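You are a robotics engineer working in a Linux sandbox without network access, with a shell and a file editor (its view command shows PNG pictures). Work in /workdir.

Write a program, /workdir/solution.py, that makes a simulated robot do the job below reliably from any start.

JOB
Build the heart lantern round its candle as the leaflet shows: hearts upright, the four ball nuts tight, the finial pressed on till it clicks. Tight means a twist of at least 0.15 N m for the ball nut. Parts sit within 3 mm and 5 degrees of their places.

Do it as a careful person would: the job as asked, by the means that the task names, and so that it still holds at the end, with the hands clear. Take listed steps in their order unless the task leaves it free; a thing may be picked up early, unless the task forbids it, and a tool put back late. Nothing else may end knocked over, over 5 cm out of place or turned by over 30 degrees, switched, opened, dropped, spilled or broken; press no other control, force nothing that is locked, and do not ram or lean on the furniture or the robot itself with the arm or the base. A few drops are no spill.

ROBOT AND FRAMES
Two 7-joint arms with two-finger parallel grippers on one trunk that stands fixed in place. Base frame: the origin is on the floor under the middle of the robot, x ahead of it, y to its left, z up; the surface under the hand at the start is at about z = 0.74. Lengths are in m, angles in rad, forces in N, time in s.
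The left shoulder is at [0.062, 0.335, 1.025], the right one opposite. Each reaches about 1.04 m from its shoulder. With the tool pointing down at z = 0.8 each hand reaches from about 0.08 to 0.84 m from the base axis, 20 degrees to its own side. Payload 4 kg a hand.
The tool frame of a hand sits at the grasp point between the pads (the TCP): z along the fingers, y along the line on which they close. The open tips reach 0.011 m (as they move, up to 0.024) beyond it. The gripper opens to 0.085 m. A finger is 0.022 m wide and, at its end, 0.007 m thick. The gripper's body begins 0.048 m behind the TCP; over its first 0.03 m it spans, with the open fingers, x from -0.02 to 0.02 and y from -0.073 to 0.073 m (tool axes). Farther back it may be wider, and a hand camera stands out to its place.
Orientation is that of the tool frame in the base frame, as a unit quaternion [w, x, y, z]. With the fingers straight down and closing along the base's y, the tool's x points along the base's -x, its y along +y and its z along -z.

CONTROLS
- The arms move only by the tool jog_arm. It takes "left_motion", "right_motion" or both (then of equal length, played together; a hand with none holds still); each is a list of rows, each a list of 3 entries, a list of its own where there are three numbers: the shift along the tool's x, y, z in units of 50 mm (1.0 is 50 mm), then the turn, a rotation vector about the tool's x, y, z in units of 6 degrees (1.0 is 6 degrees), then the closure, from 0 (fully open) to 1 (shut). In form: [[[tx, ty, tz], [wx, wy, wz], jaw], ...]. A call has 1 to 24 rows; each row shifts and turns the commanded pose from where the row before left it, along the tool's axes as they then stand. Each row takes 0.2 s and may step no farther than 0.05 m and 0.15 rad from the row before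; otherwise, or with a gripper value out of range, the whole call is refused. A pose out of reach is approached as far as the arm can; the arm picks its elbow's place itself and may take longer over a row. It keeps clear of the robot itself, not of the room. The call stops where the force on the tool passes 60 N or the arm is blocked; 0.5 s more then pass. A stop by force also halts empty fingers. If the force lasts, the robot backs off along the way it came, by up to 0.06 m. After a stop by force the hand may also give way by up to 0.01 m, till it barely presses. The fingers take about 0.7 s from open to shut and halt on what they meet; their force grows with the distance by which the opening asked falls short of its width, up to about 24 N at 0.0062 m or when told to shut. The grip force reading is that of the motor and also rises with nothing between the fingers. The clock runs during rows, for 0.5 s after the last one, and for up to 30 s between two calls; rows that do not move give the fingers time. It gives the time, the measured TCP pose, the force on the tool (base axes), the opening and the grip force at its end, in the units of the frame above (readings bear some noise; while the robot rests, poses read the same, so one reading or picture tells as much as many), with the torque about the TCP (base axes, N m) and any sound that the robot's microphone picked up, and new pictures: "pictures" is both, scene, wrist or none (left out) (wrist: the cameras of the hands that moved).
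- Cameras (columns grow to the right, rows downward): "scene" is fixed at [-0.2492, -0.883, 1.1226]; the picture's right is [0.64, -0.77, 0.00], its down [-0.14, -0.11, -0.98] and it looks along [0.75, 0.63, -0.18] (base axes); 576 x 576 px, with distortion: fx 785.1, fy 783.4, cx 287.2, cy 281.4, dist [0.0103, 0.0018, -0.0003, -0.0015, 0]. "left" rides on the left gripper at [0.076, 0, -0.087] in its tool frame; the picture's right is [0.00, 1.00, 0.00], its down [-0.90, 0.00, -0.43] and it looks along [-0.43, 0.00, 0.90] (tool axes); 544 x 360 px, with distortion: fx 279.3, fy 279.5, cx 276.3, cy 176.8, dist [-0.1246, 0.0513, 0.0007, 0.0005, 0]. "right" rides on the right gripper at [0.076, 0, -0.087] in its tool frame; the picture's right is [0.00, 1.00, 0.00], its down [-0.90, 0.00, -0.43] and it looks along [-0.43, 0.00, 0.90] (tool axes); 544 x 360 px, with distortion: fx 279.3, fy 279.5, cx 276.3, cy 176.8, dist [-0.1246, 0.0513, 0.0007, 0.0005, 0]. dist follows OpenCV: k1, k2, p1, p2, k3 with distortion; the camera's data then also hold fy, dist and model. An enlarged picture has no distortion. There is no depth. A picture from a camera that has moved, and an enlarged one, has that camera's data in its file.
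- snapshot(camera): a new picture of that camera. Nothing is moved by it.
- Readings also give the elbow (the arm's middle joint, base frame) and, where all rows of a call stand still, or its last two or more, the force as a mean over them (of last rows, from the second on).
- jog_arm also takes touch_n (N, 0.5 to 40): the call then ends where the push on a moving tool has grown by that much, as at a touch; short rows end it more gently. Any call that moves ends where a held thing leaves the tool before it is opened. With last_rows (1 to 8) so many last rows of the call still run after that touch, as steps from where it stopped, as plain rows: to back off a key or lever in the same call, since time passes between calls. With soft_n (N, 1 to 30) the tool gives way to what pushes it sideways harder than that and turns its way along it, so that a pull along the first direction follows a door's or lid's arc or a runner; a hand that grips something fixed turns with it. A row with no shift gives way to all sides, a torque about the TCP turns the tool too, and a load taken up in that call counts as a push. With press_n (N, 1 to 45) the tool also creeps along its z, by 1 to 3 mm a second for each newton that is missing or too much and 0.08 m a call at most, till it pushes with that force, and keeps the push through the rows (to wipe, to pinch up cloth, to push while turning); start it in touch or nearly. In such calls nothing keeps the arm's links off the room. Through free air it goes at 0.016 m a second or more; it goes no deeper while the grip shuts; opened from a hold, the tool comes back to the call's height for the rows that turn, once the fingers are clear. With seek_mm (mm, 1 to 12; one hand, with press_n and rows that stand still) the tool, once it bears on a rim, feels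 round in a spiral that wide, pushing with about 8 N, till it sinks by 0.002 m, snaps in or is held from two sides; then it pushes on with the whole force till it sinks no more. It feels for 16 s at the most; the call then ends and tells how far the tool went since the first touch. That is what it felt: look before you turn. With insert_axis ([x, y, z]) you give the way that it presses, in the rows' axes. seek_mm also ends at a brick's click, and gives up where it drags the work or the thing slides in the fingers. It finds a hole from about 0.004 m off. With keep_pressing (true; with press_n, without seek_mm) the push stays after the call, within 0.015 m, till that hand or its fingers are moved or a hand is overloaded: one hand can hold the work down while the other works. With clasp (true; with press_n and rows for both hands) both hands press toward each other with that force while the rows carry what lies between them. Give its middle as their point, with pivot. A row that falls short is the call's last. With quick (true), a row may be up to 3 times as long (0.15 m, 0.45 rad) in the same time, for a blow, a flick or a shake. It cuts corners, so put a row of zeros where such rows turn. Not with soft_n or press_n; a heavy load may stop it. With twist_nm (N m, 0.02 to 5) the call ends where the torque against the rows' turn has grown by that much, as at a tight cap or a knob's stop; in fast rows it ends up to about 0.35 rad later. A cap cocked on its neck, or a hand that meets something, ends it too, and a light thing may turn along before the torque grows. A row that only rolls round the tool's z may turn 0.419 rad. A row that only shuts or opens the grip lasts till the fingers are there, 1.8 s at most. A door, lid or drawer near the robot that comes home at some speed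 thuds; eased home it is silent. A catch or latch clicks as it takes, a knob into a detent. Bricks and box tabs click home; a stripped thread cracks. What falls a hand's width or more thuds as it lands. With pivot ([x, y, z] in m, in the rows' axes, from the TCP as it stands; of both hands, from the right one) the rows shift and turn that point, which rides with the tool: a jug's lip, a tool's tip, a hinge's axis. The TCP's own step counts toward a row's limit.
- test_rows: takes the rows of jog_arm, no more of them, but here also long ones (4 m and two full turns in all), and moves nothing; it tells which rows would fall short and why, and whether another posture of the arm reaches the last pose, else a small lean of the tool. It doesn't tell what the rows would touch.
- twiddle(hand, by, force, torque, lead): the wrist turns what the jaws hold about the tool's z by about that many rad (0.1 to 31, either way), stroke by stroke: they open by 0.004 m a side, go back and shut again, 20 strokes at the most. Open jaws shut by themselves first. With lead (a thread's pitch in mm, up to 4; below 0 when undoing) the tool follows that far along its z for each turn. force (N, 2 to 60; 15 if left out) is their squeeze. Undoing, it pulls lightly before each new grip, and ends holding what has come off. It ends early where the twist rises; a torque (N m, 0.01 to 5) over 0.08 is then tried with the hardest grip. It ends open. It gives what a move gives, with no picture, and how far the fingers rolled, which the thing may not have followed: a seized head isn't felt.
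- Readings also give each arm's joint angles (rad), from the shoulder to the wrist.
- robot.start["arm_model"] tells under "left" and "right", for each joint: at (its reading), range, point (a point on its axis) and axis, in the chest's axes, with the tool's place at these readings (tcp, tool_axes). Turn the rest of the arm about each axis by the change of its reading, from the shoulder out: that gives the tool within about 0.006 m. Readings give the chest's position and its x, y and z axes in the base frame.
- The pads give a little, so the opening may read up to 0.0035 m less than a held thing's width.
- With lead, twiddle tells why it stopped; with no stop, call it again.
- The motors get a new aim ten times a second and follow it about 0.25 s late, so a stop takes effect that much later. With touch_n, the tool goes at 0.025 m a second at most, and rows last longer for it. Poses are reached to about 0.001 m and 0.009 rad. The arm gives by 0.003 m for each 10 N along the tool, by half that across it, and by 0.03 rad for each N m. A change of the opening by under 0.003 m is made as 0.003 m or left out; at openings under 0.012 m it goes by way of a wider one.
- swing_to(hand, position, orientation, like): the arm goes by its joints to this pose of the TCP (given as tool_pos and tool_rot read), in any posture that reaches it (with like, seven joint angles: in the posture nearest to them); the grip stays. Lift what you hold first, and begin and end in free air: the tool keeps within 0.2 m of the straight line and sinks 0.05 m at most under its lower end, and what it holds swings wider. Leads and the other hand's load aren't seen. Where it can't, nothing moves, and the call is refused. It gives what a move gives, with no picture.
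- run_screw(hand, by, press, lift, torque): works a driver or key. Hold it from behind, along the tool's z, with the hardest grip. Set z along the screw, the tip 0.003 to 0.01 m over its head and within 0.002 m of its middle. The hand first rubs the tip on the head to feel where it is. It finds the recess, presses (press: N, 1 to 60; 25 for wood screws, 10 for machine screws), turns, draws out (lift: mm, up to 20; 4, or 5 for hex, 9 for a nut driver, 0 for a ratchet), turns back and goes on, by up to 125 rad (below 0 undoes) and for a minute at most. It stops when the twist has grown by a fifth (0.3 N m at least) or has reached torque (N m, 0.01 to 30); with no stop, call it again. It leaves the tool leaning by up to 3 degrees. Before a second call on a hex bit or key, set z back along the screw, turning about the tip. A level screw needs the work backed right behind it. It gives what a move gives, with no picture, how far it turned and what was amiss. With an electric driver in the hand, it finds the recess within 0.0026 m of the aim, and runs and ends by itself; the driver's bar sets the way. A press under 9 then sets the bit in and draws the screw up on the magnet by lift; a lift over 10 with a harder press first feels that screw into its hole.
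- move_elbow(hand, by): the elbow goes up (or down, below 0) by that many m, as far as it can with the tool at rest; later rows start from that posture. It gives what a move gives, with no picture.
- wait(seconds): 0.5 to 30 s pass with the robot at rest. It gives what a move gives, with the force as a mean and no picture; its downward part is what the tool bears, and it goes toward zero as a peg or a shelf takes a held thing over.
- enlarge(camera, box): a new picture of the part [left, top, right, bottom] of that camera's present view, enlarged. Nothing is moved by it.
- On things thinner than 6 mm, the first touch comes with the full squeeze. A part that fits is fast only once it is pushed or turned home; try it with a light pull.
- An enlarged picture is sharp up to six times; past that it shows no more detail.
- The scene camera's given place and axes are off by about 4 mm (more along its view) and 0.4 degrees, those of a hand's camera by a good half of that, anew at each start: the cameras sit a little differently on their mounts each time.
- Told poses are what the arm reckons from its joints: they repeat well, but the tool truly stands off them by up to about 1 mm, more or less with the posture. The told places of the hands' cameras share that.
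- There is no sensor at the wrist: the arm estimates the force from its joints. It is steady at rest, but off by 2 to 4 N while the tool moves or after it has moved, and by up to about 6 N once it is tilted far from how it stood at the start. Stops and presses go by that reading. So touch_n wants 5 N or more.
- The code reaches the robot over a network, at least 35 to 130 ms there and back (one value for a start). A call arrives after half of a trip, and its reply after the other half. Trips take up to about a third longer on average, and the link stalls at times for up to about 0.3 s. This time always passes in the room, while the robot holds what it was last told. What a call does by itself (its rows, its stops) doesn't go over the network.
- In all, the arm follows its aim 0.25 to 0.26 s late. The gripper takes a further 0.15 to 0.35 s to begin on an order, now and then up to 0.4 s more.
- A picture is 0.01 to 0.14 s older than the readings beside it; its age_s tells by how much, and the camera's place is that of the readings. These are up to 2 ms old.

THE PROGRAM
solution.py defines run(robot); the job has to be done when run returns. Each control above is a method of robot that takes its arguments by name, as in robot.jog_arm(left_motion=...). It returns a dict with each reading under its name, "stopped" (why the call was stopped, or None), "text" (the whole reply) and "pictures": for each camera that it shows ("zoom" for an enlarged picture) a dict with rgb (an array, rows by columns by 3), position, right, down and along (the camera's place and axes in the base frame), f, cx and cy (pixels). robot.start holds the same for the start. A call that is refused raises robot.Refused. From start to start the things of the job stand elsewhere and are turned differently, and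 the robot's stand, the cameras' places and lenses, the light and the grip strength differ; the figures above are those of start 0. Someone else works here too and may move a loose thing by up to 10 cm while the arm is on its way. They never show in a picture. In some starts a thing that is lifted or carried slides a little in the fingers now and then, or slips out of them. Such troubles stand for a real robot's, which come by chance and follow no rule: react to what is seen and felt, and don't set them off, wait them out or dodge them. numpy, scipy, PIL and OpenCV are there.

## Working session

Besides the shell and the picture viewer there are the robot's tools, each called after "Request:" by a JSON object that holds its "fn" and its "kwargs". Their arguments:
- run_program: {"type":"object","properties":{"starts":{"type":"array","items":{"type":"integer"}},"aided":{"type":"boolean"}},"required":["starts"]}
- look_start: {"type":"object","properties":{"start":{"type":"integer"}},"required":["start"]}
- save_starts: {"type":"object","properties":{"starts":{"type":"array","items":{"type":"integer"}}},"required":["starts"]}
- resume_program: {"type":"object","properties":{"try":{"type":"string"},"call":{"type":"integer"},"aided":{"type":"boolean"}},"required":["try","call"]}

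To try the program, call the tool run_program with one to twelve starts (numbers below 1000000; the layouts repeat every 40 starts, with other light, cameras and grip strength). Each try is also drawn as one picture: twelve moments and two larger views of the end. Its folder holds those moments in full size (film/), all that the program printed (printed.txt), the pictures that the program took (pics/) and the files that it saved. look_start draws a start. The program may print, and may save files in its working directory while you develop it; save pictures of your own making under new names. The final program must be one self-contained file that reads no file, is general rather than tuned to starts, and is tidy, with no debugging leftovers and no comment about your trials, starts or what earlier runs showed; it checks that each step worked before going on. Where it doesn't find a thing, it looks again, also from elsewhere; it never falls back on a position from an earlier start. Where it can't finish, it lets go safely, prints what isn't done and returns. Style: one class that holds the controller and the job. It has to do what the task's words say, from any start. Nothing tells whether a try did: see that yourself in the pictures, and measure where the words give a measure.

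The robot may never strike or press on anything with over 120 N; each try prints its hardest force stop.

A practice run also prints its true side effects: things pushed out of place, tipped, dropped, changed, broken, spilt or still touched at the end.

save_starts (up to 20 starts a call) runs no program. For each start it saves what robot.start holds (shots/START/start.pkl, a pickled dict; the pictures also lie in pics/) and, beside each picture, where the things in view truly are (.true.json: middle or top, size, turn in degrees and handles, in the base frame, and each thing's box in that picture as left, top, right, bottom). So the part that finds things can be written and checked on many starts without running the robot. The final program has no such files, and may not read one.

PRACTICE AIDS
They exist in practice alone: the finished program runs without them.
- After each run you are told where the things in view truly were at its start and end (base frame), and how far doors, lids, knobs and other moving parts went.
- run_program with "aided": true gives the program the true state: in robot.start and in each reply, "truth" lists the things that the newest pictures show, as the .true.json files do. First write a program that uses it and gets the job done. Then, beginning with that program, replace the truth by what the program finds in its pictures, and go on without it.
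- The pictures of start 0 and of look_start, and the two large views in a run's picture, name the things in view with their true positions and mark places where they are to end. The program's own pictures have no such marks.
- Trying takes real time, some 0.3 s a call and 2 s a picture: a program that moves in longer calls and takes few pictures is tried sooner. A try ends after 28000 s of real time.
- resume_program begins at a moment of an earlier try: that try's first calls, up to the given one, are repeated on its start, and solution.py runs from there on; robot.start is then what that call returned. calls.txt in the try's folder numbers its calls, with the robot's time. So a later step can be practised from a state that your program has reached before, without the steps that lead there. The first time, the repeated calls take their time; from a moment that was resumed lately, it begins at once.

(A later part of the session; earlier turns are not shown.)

```bash
cd /workdir && cat src/30_motion.py src/40_vision.py
```

```text
class LanternBuilder:
    """The controller and the job."""

    def __init__(self, robot):
        self.robot = robot
        self.reading = dict(robot.start)
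        self.bias = {hand: np.zeros(3) for hand in HANDS}
        self.aim = {hand: self.tool(hand) for hand in HANDS}
        self.jaw = {hand: 0.0 for hand in HANDS}
        self.mount = {hand: np.eye(4) for hand in HANDS}
        self.held = {hand: None for hand in HANDS}
        self.things = []
        self.fixtures = []
        self.wall = np.inf
        chest = frame(self.reading["chest position"], np.array(self.reading["chest axes"]).T)
        model = self.reading["arm_model"]
        self.shoulder = {hand: apply(chest, model[hand]["point"][1]) for hand in HANDS}
        chain = np.array(model["left"]["point"][1::2] + [model["left"]["tcp"]])
        self.links = np.linalg.norm(np.diff(chain, axis=0), axis=1)

    # ------------------------------------------------------------ readings

    def call(self, control, **arguments):
        reply = getattr(self.robot, control)(**arguments)
        self.reading.update(reply)
        return reply

    def tool(self, hand):
        w, x, y, z = self.reading[hand + "_tool_rot"]
        return frame(self.reading[hand + "_tool_pos"] + self.bias[hand], Rotation.from_quat([x, y, z, w]).as_matrix())

    def width(self, hand):
        return self.reading[hand + "_grip_width"]

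    def force(self, hand):
        return np.array(self.reading[hand + "_contact_force"])

    # ------------------------------------------------------------ reach and room

    def stretch(self, hand, pose):
        """From the shoulder to the wrist."""
        return apply(pose, -self.links[2] * UP) - self.shoulder[hand]

    def posture(self, hand, pose):
        """The joint angles that reach a pose with the elbow up."""
        upper, fore = self.links[:2]
        way = self.stretch(hand, pose)
        length = np.clip(np.linalg.norm(way), upper - fore + MM, upper + fore - MM)
        heading = np.arctan2(way[1], way[0])
        bend = np.arccos((length ** 2 - upper ** 2 - fore ** 2) / (2 * upper * fore))
        lift = (np.arctan2(np.hypot(*way[:2]), way[2])
                - np.arccos((upper ** 2 + length ** 2 - fore ** 2) / (2 * upper * length)))
        wrist = (turn(heading * UP) @ turn([0, lift + bend, 0])).T @ pose[:3, :3]
        side = 1 if hand == "left" else -1
        return np.array([-side * heading, lift, 0, bend, side * np.arctan2(wrist[1, 2], wrist[0, 2]),
                         tilt_of(wrist), side * np.arctan2(-wrist[2, 1], wrist[2, 0])])

    def slack(self, hand, pose):
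        """How much farther the wrist could reach."""
        return self.links[:2].sum() - 0.011 - np.linalg.norm(self.stretch(hand, pose))

    def reaches(self, hand, pose):
        if self.slack(hand, pose) < 0:
            return False
        joints = abs(self.posture(hand, pose))
        return joints[3] < 2.3 and joints[4] < 2.0 and 0.3 < joints[5] < 1.9 and joints[6] < 2.65

    def strain(self, hand, pose):
        """How awkward a pose is for the wrist: rolled far, nearly straight or bent far."""
        bend, roll = abs(self.posture(hand, pose)[5:])
        return 0.02 * roll + 0.5 * (max(roll - 2.3, 0) + max(0.55 - bend, 0) + max(bend - 1.7, 0))

    def leaned(self, hand, pose):
        """The pose with the wrist leant toward the shoulder as far as the reach demands."""
        for _ in range(40):
            if self.slack(hand, pose) >= 0:
                break
            axis = np.cross(pose[:3, 2], pose[:3, 3] - self.shoulder[hand])
            pose = frame(pose[:3, 3], turn(axis / np.linalg.norm(axis) * DEG) @ pose[:3, :3])
        return pose

    def obstacles(self, without=()):
        """(pose, solid) of all that stands about."""
        skipped = [*without, *self.held.values()]
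        return self.fixtures + [(thing.pose, solid) for thing in self.things
                                if not thing.lost and not any(thing is other for other in skipped)
                                for solid in SOLIDS[thing.kind]]

    def body(self, width, thing=None):
        """Points on the hand and on what it holds, in the tool frame."""
        points = [filling(solid) for solid in hand_solids(width)]
        if thing:
            points += [apply(thing.grip, filling(solid)) for solid in SOLIDS[thing.kind]]
        return np.vstack(points)

    def clearance(self, poses, body, without=(), enough=0.03):
        """The least distance between a body at these poses and the things about."""
        points = np.vstack([apply(pose, body) for pose in poses])
        least = enough
        for pose, solid in self.obstacles(without):
            middle, size = apply(pose, solid[0]), abs(pose[:3, :3]) @ solid[1] + enough
            near = points[points[:, 2] < middle[2] + size[2]]
            near = near[(abs(near - middle) < size).all(1)]
            if len(near):
                least = min(least, distance(near, pose, solid).min())
        return least

    # ------------------------------------------------------------ moving

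    def between(self, hand, start, goal, step):
        """Poses from start to goal; the wrist rolls the way that its joint allows."""
        def split(pose):
            lean = align(-UP, pose[:3, 2])
            return np.r_[pose[:3, 3], turn_of(lean), yaw_of(lean.T @ pose[:3, :3])]

        first, change = split(start), split(goal) - split(start)
        short = wrap(change[6])
        for roll in (short, short - np.copysign(2 * np.pi, short)):
            change[6] = roll
            count = int(max(np.linalg.norm(change[:3]) / step,
                            (np.linalg.norm(change[3:6]) + abs(roll)) / min(0.13, 6 * step))) + 1
            path = [frame(p[:3], turn(p[3:6]) @ turn(p[6] * UP) @ np.diag([1, -1, -1]))
                    for p in first + np.outer(np.arange(1, count + 1) / count, change)]
            wrist = [self.reading[hand + "_joint angles"][6]]
            wrist += [self.posture(hand, pose)[6] for pose in path]
            if abs(short) < 0.1 or abs(np.unwrap(wrist)[-1]) < np.pi:
                break
        return path

    def follow(self, hand, path, rest=0, **options):
        """Runs through the poses; gives the last reply."""
        rows, first = [], self.aim[hand]
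        last = first
        for pose in list(path) + [path[-1]] * rest:
            change = inverse(last) @ pose
            shift, spin = change[:3, 3], turn_of(change)
            parts = int(max(np.linalg.norm(shift) / 0.0495, np.linalg.norm(spin) / 0.148)) + 1
            rows += [[(turn(-spin * k / parts) @ shift / parts / 0.05).tolist(),
                      (spin / parts / (6 * DEG)).tolist(), self.jaw[hand]] for k in range(parts)]
            last = pose
        for row in range(0, len(rows), 24):
            reply = self.call("jog_arm", **{hand + "_motion": rows[row:row + 24]}, **options)
            if reply["stopped"]:
                break
        if reply["stopped"]:
            way = last[:3, 3] - first[:3, 3]
            last = blend(first, last, (self.tool(hand) - first)[:3, 3] @ way / max(way @ way, 1e-9))
        shift, spin = gap(last, self.tool(hand))
        self.aim[hand] = self.tool(hand) if shift > 0.008 or spin > 3 * DEG or "press_n" in options else last
        self.check_hold(hand, reply)
        return reply

    def check_hold(self, hand, reply):
        """Notices when the held thing has slipped from the fingers."""
        thing = self.held[hand]
        gone = self.width(hand) < MM or "left the tool" in (reply["stopped"] or "")
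        if thing and gone and self.jaw[hand] == 1 and not thing.built:
            thing.pose, thing.lost, self.held[hand] = self.aim[hand] @ thing.grip, True, None
            raise Trouble(f"the {thing.kind} slipped from the fingers")

    def move(self, hand, goal, step=0.03, rest=0, **options):
        return self.follow(hand, self.between(hand, self.aim[hand], goal, step), rest, **options)

    def route(self, hand, start, goal, body):
        """Poses from over the start to over the goal, off the wall and at the lowest height that clears everything."""
        for height in np.arange(max(start[2, 3], goal[2, 3]), 1.2, 0.02):
            over = [raised(pose, height - pose[2, 3]) for pose in (start, goal)]
            across = [self.leaned(hand, pose) for pose in over[:1] + self.between(hand, *over, 0.04)]
            across = [frame([0, min(0, self.wall - 0.02 - apply(pose, body)[:, 1].max()), 0]) @ pose for pose in across]
            low = apart(start, goal) > 0.04 and min(apply(pose, body)[:, 2].min() for pose in across) < TABLE + 0.115
            if not low and self.clearance(across, body) > 0.016:
                return over, across[1:]
        raise Trouble(f"there is no free way for the {hand} hand")

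    def travel(self, hand, goal):
        """Up, across and down to the goal."""
        start, thing = self.aim[hand], self.held[hand]
        over, across = self.route(hand, start, goal, self.body(self.width(hand), thing))
        legs = [self.between(hand, start, over[0], 0.035), across, over[1:] + self.between(hand, over[1], goal, 0.03)]
        for leg in legs:
            leg = [self.leaned(hand, pose) for pose in leg]
            if abs(leg[-1] - self.aim[hand]).max() < 1e-6:
                continue
            if self.follow(hand, leg, rest=1)["stopped"]:
                raise Trouble(f"the {hand} hand was stopped on its way")
            aside = np.cross(self.stretch(hand, leg[-1]), UP)
            if abs((self.reading[hand + "_elbow"] - self.shoulder[hand]) @ aside) > 0.07 * np.linalg.norm(aside):
                self.call("move_elbow", hand=hand, by=0.2)
        shift, spin = gap(self.leaned(hand, goal), self.tool(hand))
        if shift > 0.008 or spin > 3 * DEG:
            raise Trouble(f"the {hand} hand didn't get to its place")

    def set_jaw(self, hand, width):
        """Opens or shuts the fingers; gives the opening that they come to."""
        self.jaw[hand] = float(np.clip(1 - width / OPENING, 0, 1))
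        self.follow(hand, [self.aim[hand]])
        return self.width(hand)

    def use(self, hand):
        """Takes the other hand out of the way."""
        self.park(OTHER[hand])

    def park(self, hand):
        self.travel(hand, downward([0.45, 1.15 * self.shoulder[hand][1], 1.08], np.pi))


    # ------------------------------------------------------------ pictures

    def view_of(self, hand, picture):
        axes = np.column_stack([picture["right"], picture["down"], picture["along"]])
        told = frame(picture["position"], Rotation.from_matrix(axes).as_matrix())
        return SimpleNamespace(
            hand=hand, rgb=np.asarray(picture["rgb"], np.float32), told=told, eye=told @ self.mount[hand],
            tool=told @ inverse(CAMERA), width=self.width(hand), layers={},
            focus=np.array([picture["f"], picture.get("fy", picture["f"])]),
            middle=np.array([picture["cx"], picture["cy"]]), bend=np.array(picture.get("dist", [0] * 5)))

    def heed(self, view):
        """A picture tells the tool's place more finely than the readings; the aim is drawn toward it."""
        hand = view.hand
        self.bias[hand] = view.tool[:3, 3] - self.reading[hand + "_tool_pos"]
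        shift, spin = gap(self.aim[hand], view.tool)
        self.aim[hand] = blend(self.aim[hand], view.tool, 1 if shift > 1.5 * MM or spin > DEG else 0.3)
        return view

    def look(self, hand):
        return self.heed(self.view_of(hand, self.call("snapshot", camera=hand)["pictures"][hand]))

    def look_at(self, hand, points, margin=0.006):
        """A picture of the hand's camera, enlarged round the points."""
        whole = self.view_of(hand, self.robot.start["pictures"][hand])
        eye = self.tool(hand) @ CAMERA @ self.mount[hand]
        size = np.array(whole.rgb.shape[1::-1])
        around = np.vstack([points + margin * way for way in (*np.eye(3), *-np.eye(3))])
        pixels = np.clip(self.project(whole, around, eye), 0, size)
        half = np.clip((np.ptp(pixels, axis=0) / size).max(), 1 / 6, 1) * size / 2
        middle = np.clip((pixels.min(0) + pixels.max(0)) / 2, half, size - half)
        box = [int(round(value)) for value in (*(middle - half), *(middle + half))]
        return self.heed(self.view_of(hand, self.call("enlarge", camera=hand, box=box)["pictures"]["zoom"]))

    @staticmethod
    def project(view, points, eye=None, bent=True):
        local = apply(inverse(view.eye if eye is None else eye), points)
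        x, y = np.moveaxis(np.clip(local[..., :2] / np.maximum(local[..., 2:], MM), -3, 3), -1, 0)
        k1, k2, p1, p2, k3 = view.bend * bent
        r2 = x * x + y * y
        gain = 1 + r2 * (k1 + r2 * (k2 + r2 * k3))
        return np.stack([x * gain + 2 * p1 * x * y + p2 * (r2 + 2 * x * x),
                         y * gain + 2 * p2 * x * y + p1 * (r2 + 2 * y * y)], -1) * view.focus + view.middle

    @staticmethod
    def layers(view, colour):
        if colour not in view.layers:
            view.layers[colour] = [cv2.GaussianBlur(view.rgb @ np.float32(mix), (0, 0), 0.9)
                                   for mix in COLOURS[colour]]
        return view.layers[colour]

    def visible(self, view, points, covers=()):
        """Which points are in the picture, behind neither the fingers nor the given solids."""
        pixels, size = self.project(view, points), np.array(view.rgb.shape[1::-1])
        seen = ((pixels > 3) & (pixels < size - 4)).all(-1)
        for solid in hand_solids(view.width)[6:] + hand_solids(view.width)[:1]:
            seen[seen] = ~shadowed(view.eye[:3, 3], points[seen], view.tool, solid, 1.5 * MM)
        for pose, solid in covers:
            seen[seen] = ~shadowed(view.eye[:3, 3], points[seen], pose, solid, 0.7 * MM)
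        return seen

    # ------------------------------------------------------------ fitting outlines to pictures

    def contour(self, view, clouds, pose, covers, spacing):
        """The points of an outline that are in view, their pixels, and the outline's direction in the picture."""
        clouds = [apply(pose, cloud) for cloud in clouds]
        points, tangents = trace(clouds, [self.project(view, cloud, bent=False) for cloud in clouds], spacing)
        seen = slice(None) if covers is None else self.visible(view, points, covers)
        pixels = self.project(view, points[seen])
        along = self.project(view, (points + tangents)[seen]) - pixels
        return points[seen], pixels, along / np.maximum(np.linalg.norm(along, axis=1), 1e-9)[:, None]

    def edges(self, view, outlines, pose, reach, covers):
        """Looks across the outlines for edges: rows of point, normal, pixel found, scale, strength."""
        rows = [np.zeros((0, 9))]
        for clouds, colour, sense in outlines:
            points, pixels, along = self.contour(view, clouds, pose, covers, 5)
            if not len(points):
                continue
            normals = along[:, ::-1] * [1, -1]
            scale = apply(inverse(view.eye), points)[:, 2] / view.focus[0]
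            extent = np.ceil(max(reach / np.median(scale), 2.5))
            steps = np.arange(-extent - 1.5, extent + 1.6, 0.5)
            across = pixels[:, None] + steps[:, None] * normals[:, None]
            profile = np.array([
                sum(map_coordinates(layer, (across + k * along[:, None]).T[::-1], order=1, mode="nearest").T
                    for k in (-1.5, 0, 1.5)) / 3 for layer in self.layers(view, colour)])
            slope, steps = profile[..., :-4] - profile[..., 4:], steps[2:-2]
            slope = (slope * sense if sense else abs(slope)).max(0)
            peaks = (slope[:, 1:-1] >= slope[:, :-2]) & (slope[:, 1:-1] > slope[:, 2:])
            liking = peaks * np.sqrt(np.maximum(slope[:, 1:-1], 0)) * np.exp(-(steps[1:-1] / extent) ** 2)
            best, row = liking.argmax(1) + 1, np.arange(len(points))
            low, top, high = (slope[row, best + k] for k in (-1, 0, 1))
            offset = steps[best] + 0.25 * np.clip((low - high) / np.minimum(low - 2 * top + high, -1e-6), -1, 1)
            rows.append(np.column_stack([apply(inverse(pose), points), normals, pixels + offset[:, None] * normals,
                                         scale, top * (liking.max(1) > 0)]))
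        return np.vstack(rows)

    def fit(self, views, outlines, pose, play, pivot=None, reach=0.004, covers=(), calibrate=False):
        """Fits outlines to pictures. play is how far (mm, degrees) the pose may be off along and about
        the pivot's axes. Gives the pose and the share of the outline in view that was found."""
        pivot = frame(pose[:3, 3]) if pivot is None else pivot
        play = np.r_[play, [2.5, 2.5, 2.5, 0.3, 0.3, 0.3] if calibrate else [0] * 6] * np.repeat([MM, DEG] * 2, 3)
        free, relative = play > 0, inverse(pivot) @ pose

        def unpack(values):
            change = np.zeros(12)
            change[free] = values * play[free]
            return pivot @ frame(change[:3], turn(change[3:6])) @ relative, frame(change[6:9], turn(change[9:]))

        def misses(values, found):
            trial, mount = unpack(values)
            return np.concatenate([
                ((self.project(view, apply(trial, rows[:, :3]), view.told @ mount if calibrate else None)
                  - rows[:, 5:7]) * rows[:, 3:5]).sum(1) * rows[:, 7] for view, rows in zip(views, found)])

        def cost(values, found, slop):
            miss = misses(values, found) / slop
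            return np.r_[np.sign(miss) * np.sqrt(np.log1p(miss ** 2) * 40 * len(views) / len(miss)), values]

        values = np.zeros(free.sum())
        for extent in np.geomspace(reach, 0.8 * MM, 5):
            rows = [self.edges(view, outlines, pose, extent, covers) for view in views]
            found = [part[part[:, 8] > 5] for part in rows]
            if sum(map(len, found)) < 8:
                return pose, 0.0
            values = least_squares(cost, values, args=(found, extent / 3), max_nfev=12).x
            pose, mount = unpack(values)
            if calibrate:
                self.mount[views[0].hand] = mount
                for view in views:
                    view.eye = view.told @ mount
        tolerance = np.maximum(0.5 * MM, 0.8 * np.concatenate([part[:, 7] for part in found]))
        return pose, np.sum(abs(misses(values, found)) < tolerance) / sum(map(len, rows))

    def edge_maps(self, view, colour, sense, shrink):
        """For each of 16 directions, where the shrunk picture has an edge that runs that way."""
        slope = steepest([cv2.resize(layer, None, fx=shrink, fy=shrink, interpolation=cv2.INTER_AREA).T
                          for layer in self.layers(view, colour)]).T
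        ridge = np.maximum(abs(slope) - 0.8 * cv2.GaussianBlur(abs(slope), (0, 0), 2.5), 0)
        facing = np.sin(np.angle(slope) - np.arange(16)[:, None, None] * np.pi / 8)
        maps = ridge ** 2 / (ridge ** 2 + 2.5) * np.maximum(facing * sense if sense else abs(facing), 0) ** 8
        return np.array([np.pad(cv2.dilate(layer, np.ones((3, 3))) + 0.2 * layer, 1) / 1.2 for layer in np.float32(maps)])

    def match(self, views, outlines, poses, shifts, cell, covers=None):
        """How much of the outlines lies within a cell of an edge, in enlarged pictures: for each pose and shift."""
        shifts = np.broadcast_to(np.float32(shifts), (len(poses), *np.shape(shifts)[-2:]))
        scores, weights = np.zeros(shifts.shape[:2]), np.full((len(poses), 1), 1e-9)
        for view in views:
            pixel = np.linalg.norm(view.eye[:3, 3] - poses[0][:3, 3]) / view.focus[0]
            shrink = min(1.5 * pixel / cell, 1)
            lens = np.array([[view.focus[0], 0, view.middle[0] + 0.5], [0, view.focus[1], view.middle[1] + 0.5],
                             [0, 0, 1]]) * [[shrink], [shrink], [1]] @ view.eye[:3, :3].T
            maps = {kind: self.edge_maps(view, *kind, shrink) for kind in {outline[1:] for outline in outlines}}
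            for (k, pose), (clouds, *kind) in product(enumerate(poses), outlines):
                points, _, along = self.contour(view, clouds, pose, covers, max(2.5 * cell / pixel, 6))
                way = np.rint(np.arctan2(along[:, 1], along[:, 0]) * 8 / np.pi).astype(int) % 16
                x, y, z = np.float32(lens @ (points - view.eye[:3, 3]).T)[:, None] + np.float32(
                    lens @ shifts[k].T)[..., None]
                layers = maps[tuple(kind)]
                found = layers[way, np.int32(np.clip(y / z + 1, 0, layers.shape[1] - 1)),
                               np.int32(np.clip(x / z + 1, 0, layers.shape[2] - 1))]
                scores[k] += found.sum(1) / np.sqrt(len(points) + 1)
                weights[k] += len(points) / np.sqrt(len(points) + 1)
        return scores / weights

    def search(self, views, outlines, stance, yaws, low, high, covers=(), cell=0.002):
        """Tries outlines, posed as in stance and turned by each yaw, all over a level area.
        Gives the places, how well each matches, and the best yaw for each."""
        outlines = [([apply(stance, cloud) for cloud in clouds], *rest) for clouds, *rest in outlines
                    if rest[0] == outlines[0][1]]
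        traces = [trace(clouds, [cloud[:, :2] / cell for cloud in clouds], 1) for clouds, _, _ in outlines]
        size = int(max(np.hypot(*points[:, :2].T).max() for points, _ in traces) / cell) + 2
        xs, ys = (np.arange(a - size * cell, b + size * cell, cell) for a, b in zip(low, high))
        grid = np.stack(np.meshgrid(xs, ys, [traces[0][0][:, 2].mean()], indexing="ij"), -1)[:, :, 0]
        _, colour, sense = outlines[0]
        field, weight = 0, 0
        for view in views:
            pixels = np.float32(self.project(view, grid))
            seen = cv2.resize(np.float32(self.visible(view, grid[::3, ::3], covers)), grid.shape[1::-1])
            slope = steepest([cv2.GaussianBlur(cv2.remap(layer, pixels, None, cv2.INTER_LINEAR,
                                                         borderMode=cv2.BORDER_REPLICATE), (0, 0), 0.9)
                              for layer in self.layers(view, colour)])
            field = field + seen * abs(slope) / (abs(slope) + 4) * np.exp(1j * np.angle(slope) * (1 if sense else 2))
            weight = weight + seen
        field = field / np.maximum(weight, 1)
        scores = []
        for yaw in yaws:
            kernel = np.zeros((2 * size + 1,) * 2, complex)
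            for (points, tangents), (_, _, sense) in zip(traces, outlines):
                place = (points[:, 0] + 1j * points[:, 1]) * np.exp(1j * yaw) / cell + size * (1 + 1j)
                inward = np.exp(1j * (np.arctan2(tangents[:, 1], tangents[:, 0]) + yaw + np.pi / 2))
                np.add.at(kernel, (np.rint(place.real).astype(int), np.rint(place.imag).astype(int)),
                          inward * sense if sense else inward ** 2)
            kernel /= sum(len(points) for points, _ in traces)
            scores.append(sum(cv2.matchTemplate(np.float32(part(field)), np.float32(part(kernel)), cv2.TM_CCORR)
                              for part in (np.real, np.imag)))
        return grid[size:-size, size:-size, :2], np.max(scores, 0), np.array(yaws)[np.argmax(scores, 0)]
```

```bash
cd /workdir && cat src/50_find.py src/60_handle.py
```

```text
    # ------------------------------------------------------------ finding things

    def all(self, *kinds):
        return [thing for thing in self.things if thing.kind in kinds]

    def one(self, kind):
        return self.all(kind)[0]

    def add(self, kind, seat, on=None):
        """Lists a thing; its seat is its pose on what it stands on, or in the room."""
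        pose = on.pose @ seat if on else seat
        self.things.append(SimpleNamespace(kind=kind, pose=pose, seat=seat, on=on, grip=None,
                                           built=False, lost=False))

    def put(self, thing, pose):
        """Notes where a thing is, and with it all that stands on it."""
        thing.pose = pose
        for other in self.things:
            if other.on is thing:
                other.pose = pose @ other.seat

    def surface(self, places):
        """The height of the table, a rack, or the lantern's base or roof under these places."""
        height = np.full(np.shape(places)[:-1], TABLE)
        for thing in self.all("post rack", "panel rack", "base", "roof"):
            if thing.kind.endswith("rack") or thing.built and not thing.lost:
                half = SOLIDS[thing.kind][0][1]
                local = (np.asarray(places)[..., :2] - thing.pose[:2, 3]) @ thing.pose[:2, :2]
                height[(abs(local) < half[:2]).all(-1)] = thing.pose[2, 3] + 2 * half[2]
        return height

    def find(self, kind, views, low, high, count=1):
        """The poses of up to so many things of a kind that rest in an area."""
        stance, yaws = STANCES.get(kind, frame()), np.array(YAWS.get(kind, [0])) * DEG
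        others, rows = self.obstacles(), []
        area = np.stack(np.meshgrid(*np.linspace(low, high, 60).T), -1)
        for level in np.unique(self.surface(area)):
            part = area[self.surface(area) == level]
            places, scores, best = self.search(views, OUTLINES[kind], raised(stance, level), yaws,
                                               part.min(0) - 0.015, part.max(0) + 0.015, others)
            good = (scores > MATCH.get(kind, 0.5)) & (self.surface(places) == level)
            rows.append(np.column_stack([places[good], np.full(good.sum(), level), best[good], scores[good]]))
        rows, poses = np.vstack(rows), []
        while len(poses) < count:
            for pose, solid in others:
                rows = rows[distance(rows[:, :3] + 0.008 * UP, pose, solid) > 0.003]
            if not len(rows):
                break
            best = rows[rows[:, 4].argmax()]
            poses.append(frame(best[:3], yaw=best[3]) @ stance)
            others = [(poses[-1], solid) for solid in SOLIDS.get(kind, [])]
        return poses

    def hover(self, hand, x, y):
        """Goes high over the table, with the camera straight down."""
        self.travel(hand, downward([x, y, 1.11], np.pi, -25.5 * DEG))

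    def sweep(self, attempt):
        """Pictures of the whole table, from other places with each attempt."""
        x, shift = ((0.56, 0), (0.48, -0.07), (0.62, -0.04))[attempt]
        views = []
        for hand, ys in (("right", (-0.36, -0.14)), ("left", (0.44, 0.25, 0.06))):
            self.use(hand)
            for y in ys:
                self.hover(hand, x, y + shift)
                views.append(self.look(hand))
        return views

    def survey(self):
        """Finds the table's edge, the racks, the leaflet and all parts, and sets up the cameras."""
        views = []
        for attempt in range(3):
            views += self.sweep(attempt)
            missing = self.take_stock(views)
            if not missing:
                break
        else:
            raise Trouble(f"the {missing} wasn't found")
        for hand in HANDS:
            self.calibrate(hand)
        for view in views:
            view.eye = view.told @ self.mount[view.hand]
        for rack in self.all("post rack", "panel rack"):
            self.put(rack, self.fit(views, OUTLINES[rack.kind], rack.pose, (5, 5, 0, 0, 0, 2), reach=0.007,
                                    covers=self.obstacles([rack]))[0])

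    def take_stock(self, views):
        """Lists the things in these pictures; gives the first kind that is missing."""
        self.things, self.fixtures = [], []
        edge = self.find("table", views, (0.2, -0.02), (0.55, 0.02))
        if not edge:
            return "table"
        self.front = edge[0][0, 3]
        for kind, low, high in (("panel rack", (self.front + 0.12, -0.6), (0.8, -0.15)),
                                ("post rack", (self.front + 0.12, 0.05), (0.8, 0.55)),
                                ("leaflet", (0.66, -0.35), (0.95, 0.35))):
            poses = self.find(kind, views, low, high)
            if not poses:
                return kind
            self.add(kind, poses[0])
        for y in (-0.087, -0.029, 0.029, 0.087):
            self.add("post", frame([0.1, y, 0.003], yaw=np.pi / 2), self.one("post rack"))
        for x, y, colour in ((0.0675, -0.064, "red"), (0.0675, 0.064, "pink"),
                             (0.1225, 0.064, "red"), (0.1225, -0.064, "pink")):
            self.add(colour + " panel", frame([x, y, 0.003], yaw=-np.pi / 2), self.one("panel rack"))
        for kind, count in (("roof", 1), ("base", 1), ("cup", 1), ("candle", 1), ("finial", 1), ("nut", 4)):
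            poses = self.find(kind, views, (self.front, -0.55), (0.9, 0.65), count)
            if len(poses) < count:
                return kind
            for pose in poses:
                self.add(kind, pose)
        self.wall = max(0.54, max(thing.pose[1, 3] for thing in self.things) + 0.06)
        self.fixtures = [(frame([self.front, 0, TABLE]), block((0, 900), (-900, 900), (-50, 0))),
                         (frame([0, self.wall, TABLE]), block((0, 1200), (0, 200), (0, 900)))]
        return None

    def calibrate(self, hand):
        """Finds how the camera sits on the hand, from views of the base from several sides."""
        base = self.one("base")
        self.use(hand)
        for _ in range(3):
            views = []
            for yaw, pitch, shift in ((180, -25, (0.07, 0.03)), (100, 0, (0.02, 0.04)), (180, 0, (0.03, -0.04)),
                                      (260, 0, (0.02, -0.04))):
                pose = downward(base.pose[:3, 3] + 0.2 * UP, yaw * DEG, pitch * DEG) @ frame([-shift[0], shift[1], 0])
                while self.slack(hand, pose) < 0:
                    pose[:2, 3] -= 0.02 * self.stretch(hand, pose)[:2]
                self.travel(hand, pose)
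                views.append(self.look_at(hand, apply(base.pose, square(80, 18))))
            pose, share = self.fit(views, OUTLINES["base"], base.pose, (5, 5, 0, 0, 0, 3), reach=0.007,
                                   covers=self.obstacles([base]), calibrate=True)
            if share > 0.78:
                base.pose = pose
                return
            self.mount[hand] = np.eye(4)
            self.recover(base)
            self.use(hand)
        raise Trouble(f"the {hand} camera couldn't be set up")

    def locate(self, views, kind, pose, yaws, shifts, cell, covers=None):
        """Which of a pose's turns and shifts matches the pictures best: (score, pose)."""
        poses = [frame(pose[:3, 3], turn(yaw * DEG * UP) @ pose[:3, :3]) for yaw in yaws]
        scores = self.match(views, OUTLINES[kind], poses, shifts, cell, covers)
        liking = scores - 0.002 / cell * np.linalg.norm(shifts, axis=1) * (covers is not None)
        k, j = np.unravel_index(liking.argmax(), scores.shape)
        return scores[k, j], frame(shifts[j]) @ poses[k]

    def spot(self, hand, thing, radius=0.012):
        """Looks closely at a thing where it is thought to be, and notes where it is."""
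        outlines, play = OUTLINES[thing.kind], PLAY.get(thing.kind, (3, 3, 0, 0, 0, 2))
        top, held = np.vstack(outlines[0][0]), self.held[hand]
        view = self.look_at(hand, apply(thing.pose, top), radius + 0.005)
        covers = self.obstacles([thing])
        if held:
            covers += [(view.tool @ held.grip, solid) for solid in SOLIDS[held.kind]]
        cell = np.clip(np.ptp(top, axis=0).max() / 44, 0.5 * MM, 1.2 * MM)
        score, pose = self.locate([view], thing.kind, thing.pose, np.unique(np.arange(-3, 4) * play[5]),
                                  lattice(*[span(radius, cell)] * 2, [0]), cell, covers)
        pose, share = self.fit([view], outlines, pose, play, reach=2.5 * cell, covers=covers)
        if min(score, share) < 0.45:
            thing.lost = True
            raise Trouble(f"the {thing.kind} isn't where it was")
        if thing.on:
            change = pose @ inverse(thing.pose) if thing.kind == "roof" else frame((pose - thing.pose)[:3, 3])
            self.put(thing.on, change @ thing.on.pose)
        self.put(thing, pose)

    def landmark(self):
        """The part by which the lantern is found: its base or, once that is on, its roof."""
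        return self.one("roof" if self.one("roof").built else "base")

    def guesses(self, hand, thing):
        """Poses at which a lost thing may be: first round about, then all over the table."""
        place, views = thing.pose[:2, 3], []
        tall = thing.kind in TALL
        area = corners((-120, 120), (-120, 120), (0, 160 * tall)) + [*place, TABLE]
        for dx, dy in ((-0.05, -0.12), (-0.15, 0), (-0.05, 0.12)):
            self.hover(hand, np.clip(place[0] + dx, 0.42, 0.6), np.clip(place[1] + dy, -0.45, 0.44))
            views.append(self.look_at(hand, area))
        if tall:
            places = lattice(*[span(0.12, 0.003)] * 2, [0]) + [*place, 0]
            places[:, 2] = self.surface(places)
            places = np.unique(np.vstack([places, np.minimum(places, [9, 9, TABLE + 0.003])]), axis=0)
            for pose, solid in self.obstacles():
                places = places[distance(places + 0.05 * UP, pose, solid) > 0.002]
            upright = frame([*place, TABLE], yaw=yaw_of(thing.pose))
            yield self.locate(views, thing.kind, upright, TALL[thing.kind], places - upright[:3, 3], 0.003)[1]
        yield from self.find(thing.kind, views, place - 0.14, place + 0.14)
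        for attempt in range(3):
            yield from self.find(thing.kind, self.sweep(attempt), (self.front, -0.55), (0.9, 0.65))

    def confirm(self, hand, kind, pose):
        """Looks closely from two sides at where a thing may stand; gives its pose, or None."""
        cloud, views = apply(pose, np.vstack([filling(solid) for solid in SOLIDS[kind]])), []
        self.use(hand)
        for dy in (-0.06, 0.06):
            self.travel(hand, downward([pose[0, 3] - 0.04, min(pose[1, 3] + dy, 0.46),
                                        max(cloud[:, 2].max() + 0.11, 0.96)], np.pi))
            views.append(self.look_at(hand, cloud, 0.012))
        play, covers = np.array(PLAY.get(kind, (3, 3, 0, 0, 0, 2))), self.obstacles()
        yaws = np.add.outer(np.arange(-3, 4) * play[5], (0, 90, 180, 270) if kind == "post" else 0)
        score, pose = self.locate(views, kind, pose, np.unique(yaws),
                                  lattice(*[span(0.007, MM)] * 2, span(0.012, 2 * MM)), MM, covers)
        pose, share = self.fit(views, OUTLINES[kind], pose, play + (0, 0, 3, 0, 0, 0), reach=0.003, covers=covers)
        return pose if min(score, share) > 0.5 else None

    def recover(self, thing):
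        """Finds a thing again that isn't where it was."""
        thing.lost = False
        thing = self.landmark() if thing.built else thing
        hand = min(HANDS, key=lambda hand: abs(self.shoulder[hand][1] - thing.pose[1, 3]) + bool(self.held[hand]))
        thing.lost = True
        self.use(hand)
        for guess in self.guesses(hand, thing):
            pose = self.confirm(hand, thing.kind, guess)
            if pose is not None:
                if thing.built and thing.on:
                    self.put(thing.on, pose @ inverse(thing.seat))
                else:
                    thing.on = None
                    self.put(thing, pose)
                thing.lost = False
                return
        raise Trouble(f"the {thing.kind} wasn't found again")

    # ------------------------------------------------------------ taking and putting

    def holds(self, thing):
        """The tool poses, in the thing's frame, with which it may be taken."""
        level = frame(rotation=thing.pose[:3, :3].T)
        if thing.kind == "base":
            return [frame(yaw=side) @ downward([0, 0.0486, 0.028], yaw) for side in QUARTERS for yaw in (0, np.pi)]
        if thing.kind.endswith("panel"):
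            return [downward([0, 0, 0.115], yaw) @ frame(rotation=turn([lean * DEG, 0, 0]))
                    for yaw in (0, np.pi) for lean in range(-6, 7)]
        if thing.kind == "nut":
            height = 0.009 if tilt_of(thing.pose) < 10 * DEG else 0.011
            return [level @ pinch(height, 0.024, yaw, lean * DEG) for yaw in ALL_ROUND for lean in range(0, -31, -6)]
        if thing.kind == "finial":
            return [level @ pinch(0.007, 0.035, yaw_of(thing.pose) + yaw, lean * DEG)
                    for yaw in (np.pi / 2, -np.pi / 2) for lean in range(30, -31, -6)]
        height, yaws, leans = {"cup": (0.037, ALL_ROUND, (0, -6, -12)), "candle": (0.066, ALL_ROUND, (0, -6, -12, -18)),
                               "post": (0.14, QUARTERS, (0, -3, -6, -9)), "roof": (0.038, QUARTERS, (0,))}[thing.kind]
        return [downward([0, 0, height], yaw, lean * DEG) for yaw in yaws for lean in leans]

    def plan(self, hand, thing, goals, holds=None):
        """The best way to take a thing so that it can be put at one of the goals: (merit, hold, goal)."""
        body, best = self.body(GRIPS[thing.kind][0]), (-np.inf, None, None)

        def cramp(pose):
            room = self.clearance([raised(pose, height) for height in (0.008, 0.03, 0.06)], body, [thing], 0.008)
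            touching = room < MM or self.clearance([raised(pose, MM)], body, [thing], 0.003) < 0.002
            return 60 * (0.008 - room) + 5 * touching

        for hold in holds or self.holds(thing):
            pose = thing.pose @ hold
            if not all(self.reaches(hand, raised(pose, height)) for height in (0, LIFTS.get(thing.kind, 0.012))):
                continue
            merit = -self.strain(hand, pose) - 2 * (np.pi - tilt_of(pose))
            if merit < best[0]:
                continue
            merit -= cramp(pose)
            for strain, k in sorted((self.strain(hand, goal @ hold), k) for k, goal in enumerate(goals)
                                    if self.reaches(hand, raised(goal @ hold, 0.02))):
                if merit - strain > best[0] and (total := merit - strain - cramp(goals[k] @ hold)) > best[0]:
                    best = (total, hold, goals[k])
        return best

    def settle(self, hand, pose):
        if gap(self.aim[hand], pose)[0] < 0.006 and gap(self.aim[hand], pose)[1] < 5 * DEG:
            self.move(hand, pose, rest=1)
        else:
            self.travel(hand, pose)

    def feel(self, hand, goal, force=8.0):
        """Moves straight toward the goal till something is touched; gives the distance left."""
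        self.move(hand, goal, step=0.005, touch_n=force)
        return np.linalg.norm(self.tool(hand)[:3, 3] - goal[:3, 3])

    def grasp(self, hand, thing, goals, holds=None):
        """Finds the thing, comes down on it and shuts the fingers; gives the goal that suits the grip."""
        (opening, width), holds = GRIPS[thing.kind], holds or self.holds(thing)
        for _ in range(4):
            merit, hold, goal = self.plan(hand, thing, goals, holds)
            if merit < -5:
                raise Trouble(f"there is no room or reach to take the {thing.kind}")
            self.jaw[hand] = 1 - opening / OPENING
            top = max(apply(thing.pose, filling(solid))[:, 2].max() for solid in SOLIDS[thing.kind])
            over, before = top - (thing.pose @ hold)[2, 3], thing.pose
            self.settle(hand, raised(thing.pose @ hold, max(over + 0.035, 0.06)))
            self.spot(hand, thing)
            if apart(before, thing.pose) > 0.005:
                continue
            pose = thing.pose @ hold
            self.move(hand, self.leaned(hand, raised(pose, max(over + 0.028, 0.025))), step=0.02)
            if self.feel(hand, pose) < 0.003 and abs(self.set_jaw(hand, 0) - width + 0.0015) < 0.003:
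                thing.grip, self.held[hand] = inverse(self.tool(hand)) @ thing.pose, thing
                return goal
            self.release(hand, opening)
            holds = [other for other in holds if gap(other, hold)[1] > 20 * DEG] or holds
        raise Trouble(f"the {thing.kind} couldn't be taken")

    def release(self, hand, opening=None):
        """Opens the fingers and draws the hand back."""
        self.set_jaw(hand, opening or GRIPS[self.held[hand].kind][0])
        self.held[hand] = None
        self.follow(hand, [self.leaned(hand, self.aim[hand] @ frame(-way * UP)) for way in np.linspace(0.01, 0.05, 4)])

    def take(self, hand, thing, goals, holds=None):
        """Grasps a thing and draws it straight up from where it stands; gives the goal that suits the grip."""
        self.use(hand)
        goal = self.grasp(hand, thing, goals, holds)
        thing.on = None
        self.move(hand, raised(self.aim[hand], LIFTS.get(thing.kind, 0.012)), step=0.006)
        if thing.kind.endswith("panel"):
            normal = thing.grip[:3, 1]
            thing.grip = frame(rotation=align(normal, [0, np.sign(normal[1]), 0])) @ thing.grip
        return goal

    def carry(self, hand, pose):
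        """Brings the held thing to a pose."""
        self.settle(hand, pose @ inverse(self.held[hand].grip))

    def inspect(self, hand):
        """Finds how the held thing lies in the fingers, in which it may have slid or swung; gives its pose."""
        thing = self.held[hand]
        outlines = PANEL_ENDS[np.sign(thing.grip[0, 0])] if thing.kind.endswith("panel") else OUTLINES[thing.kind]
        cloud = np.vstack([cloud for clouds, _, _ in outlines for cloud in clouds])
        view = self.look_at(hand, apply(self.tool(hand) @ thing.grip, cloud), 0.014)
        cell, small = 0.6 * MM, thing.kind == "nut"
        swings = span(0 if small else 9 * DEG, 1.5 * DEG)
        poses = [view.tool @ frame(rotation=turn([0, swing, 0])) @ thing.grip for swing in swings]
        aside, down = lattice(span(0.002, cell), np.arange(-0.003, 0.006 if small else 0.016, cell)).T
        shifts = np.outer(aside, view.tool[:3, 0]) - np.outer(down, UP)
        scores = (self.match([view], outlines, poses, shifts, cell, ())
                  - np.outer(abs(swings), 0.7 + 400 * abs(down)) - 15 * abs(aside) - 3 * abs(down))
        k, j = np.unravel_index(scores.argmax(), scores.shape)
        play = (3, 0.7, 1, 0, 0, 0) if small else (3, 0.7, 2, 0.7, 2, 0.7)
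        pose, share = self.fit([view], outlines, frame(shifts[j]) @ poses[k], play, view.tool, 0.002)
        if share < 0.4:
            raise Trouble(f"the {thing.kind} isn't seen in the fingers")
        thing.grip = inverse(view.tool) @ pose
        return pose

    def set_down(self, hand, goal):
        """Stands the held thing on a surface."""
        thing = self.held[hand]
        self.carry(hand, raised(goal, 0.02))
        self.feel(hand, raised(goal, -0.006) @ inverse(thing.grip), 5)
        thing.pose = goal
        self.release(hand)

    def line_up(self, hand, goal, height):
        """Turns the held thing, so high over the goal, as the goal asks; gives the aim that brings it there."""
        thing = self.held[hand]
        for _ in range(3):
            pose = self.inspect(hand)
            if gap(pose, goal)[1] < 0.7 * DEG:
                break
            self.move(hand, raised(goal, height) @ inverse(thing.grip), step=0.005, rest=1)
        lever = pose[:3, 3] - (pose @ inverse(thing.grip))[:3, 3]
        return frame(goal[:3, 3] - lever, self.aim[hand][:3, :3])

    def insert(self, hand, seat, depth, force):
        """Pushes the held thing into its seat (a pose in the base's frame), which is so deep."""
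        thing, base = self.held[hand], self.one("base")
        for _ in range(4):
            self.carry(hand, raised(base.pose @ seat, depth + 0.012))
            self.spot(hand, self.landmark())
            home = self.line_up(hand, base.pose @ seat, depth + 0.012)
            self.move(hand, raised(home, depth + 0.004), step=0.005)
            self.feel(hand, raised(home, -0.006), force)
            if self.tool(hand)[2, 3] < home[2, 3] + 0.003:
                self.build_in(thing, seat)
                return
            self.move(hand, raised(home, depth + 0.012), step=0.006)
        raise Trouble(f"the {thing.kind} didn't go into its seat")

    def build_in(self, thing, seat):
        thing.on, thing.seat, thing.built = self.one("base"), seat, True
        thing.pose = thing.on.pose @ seat
```

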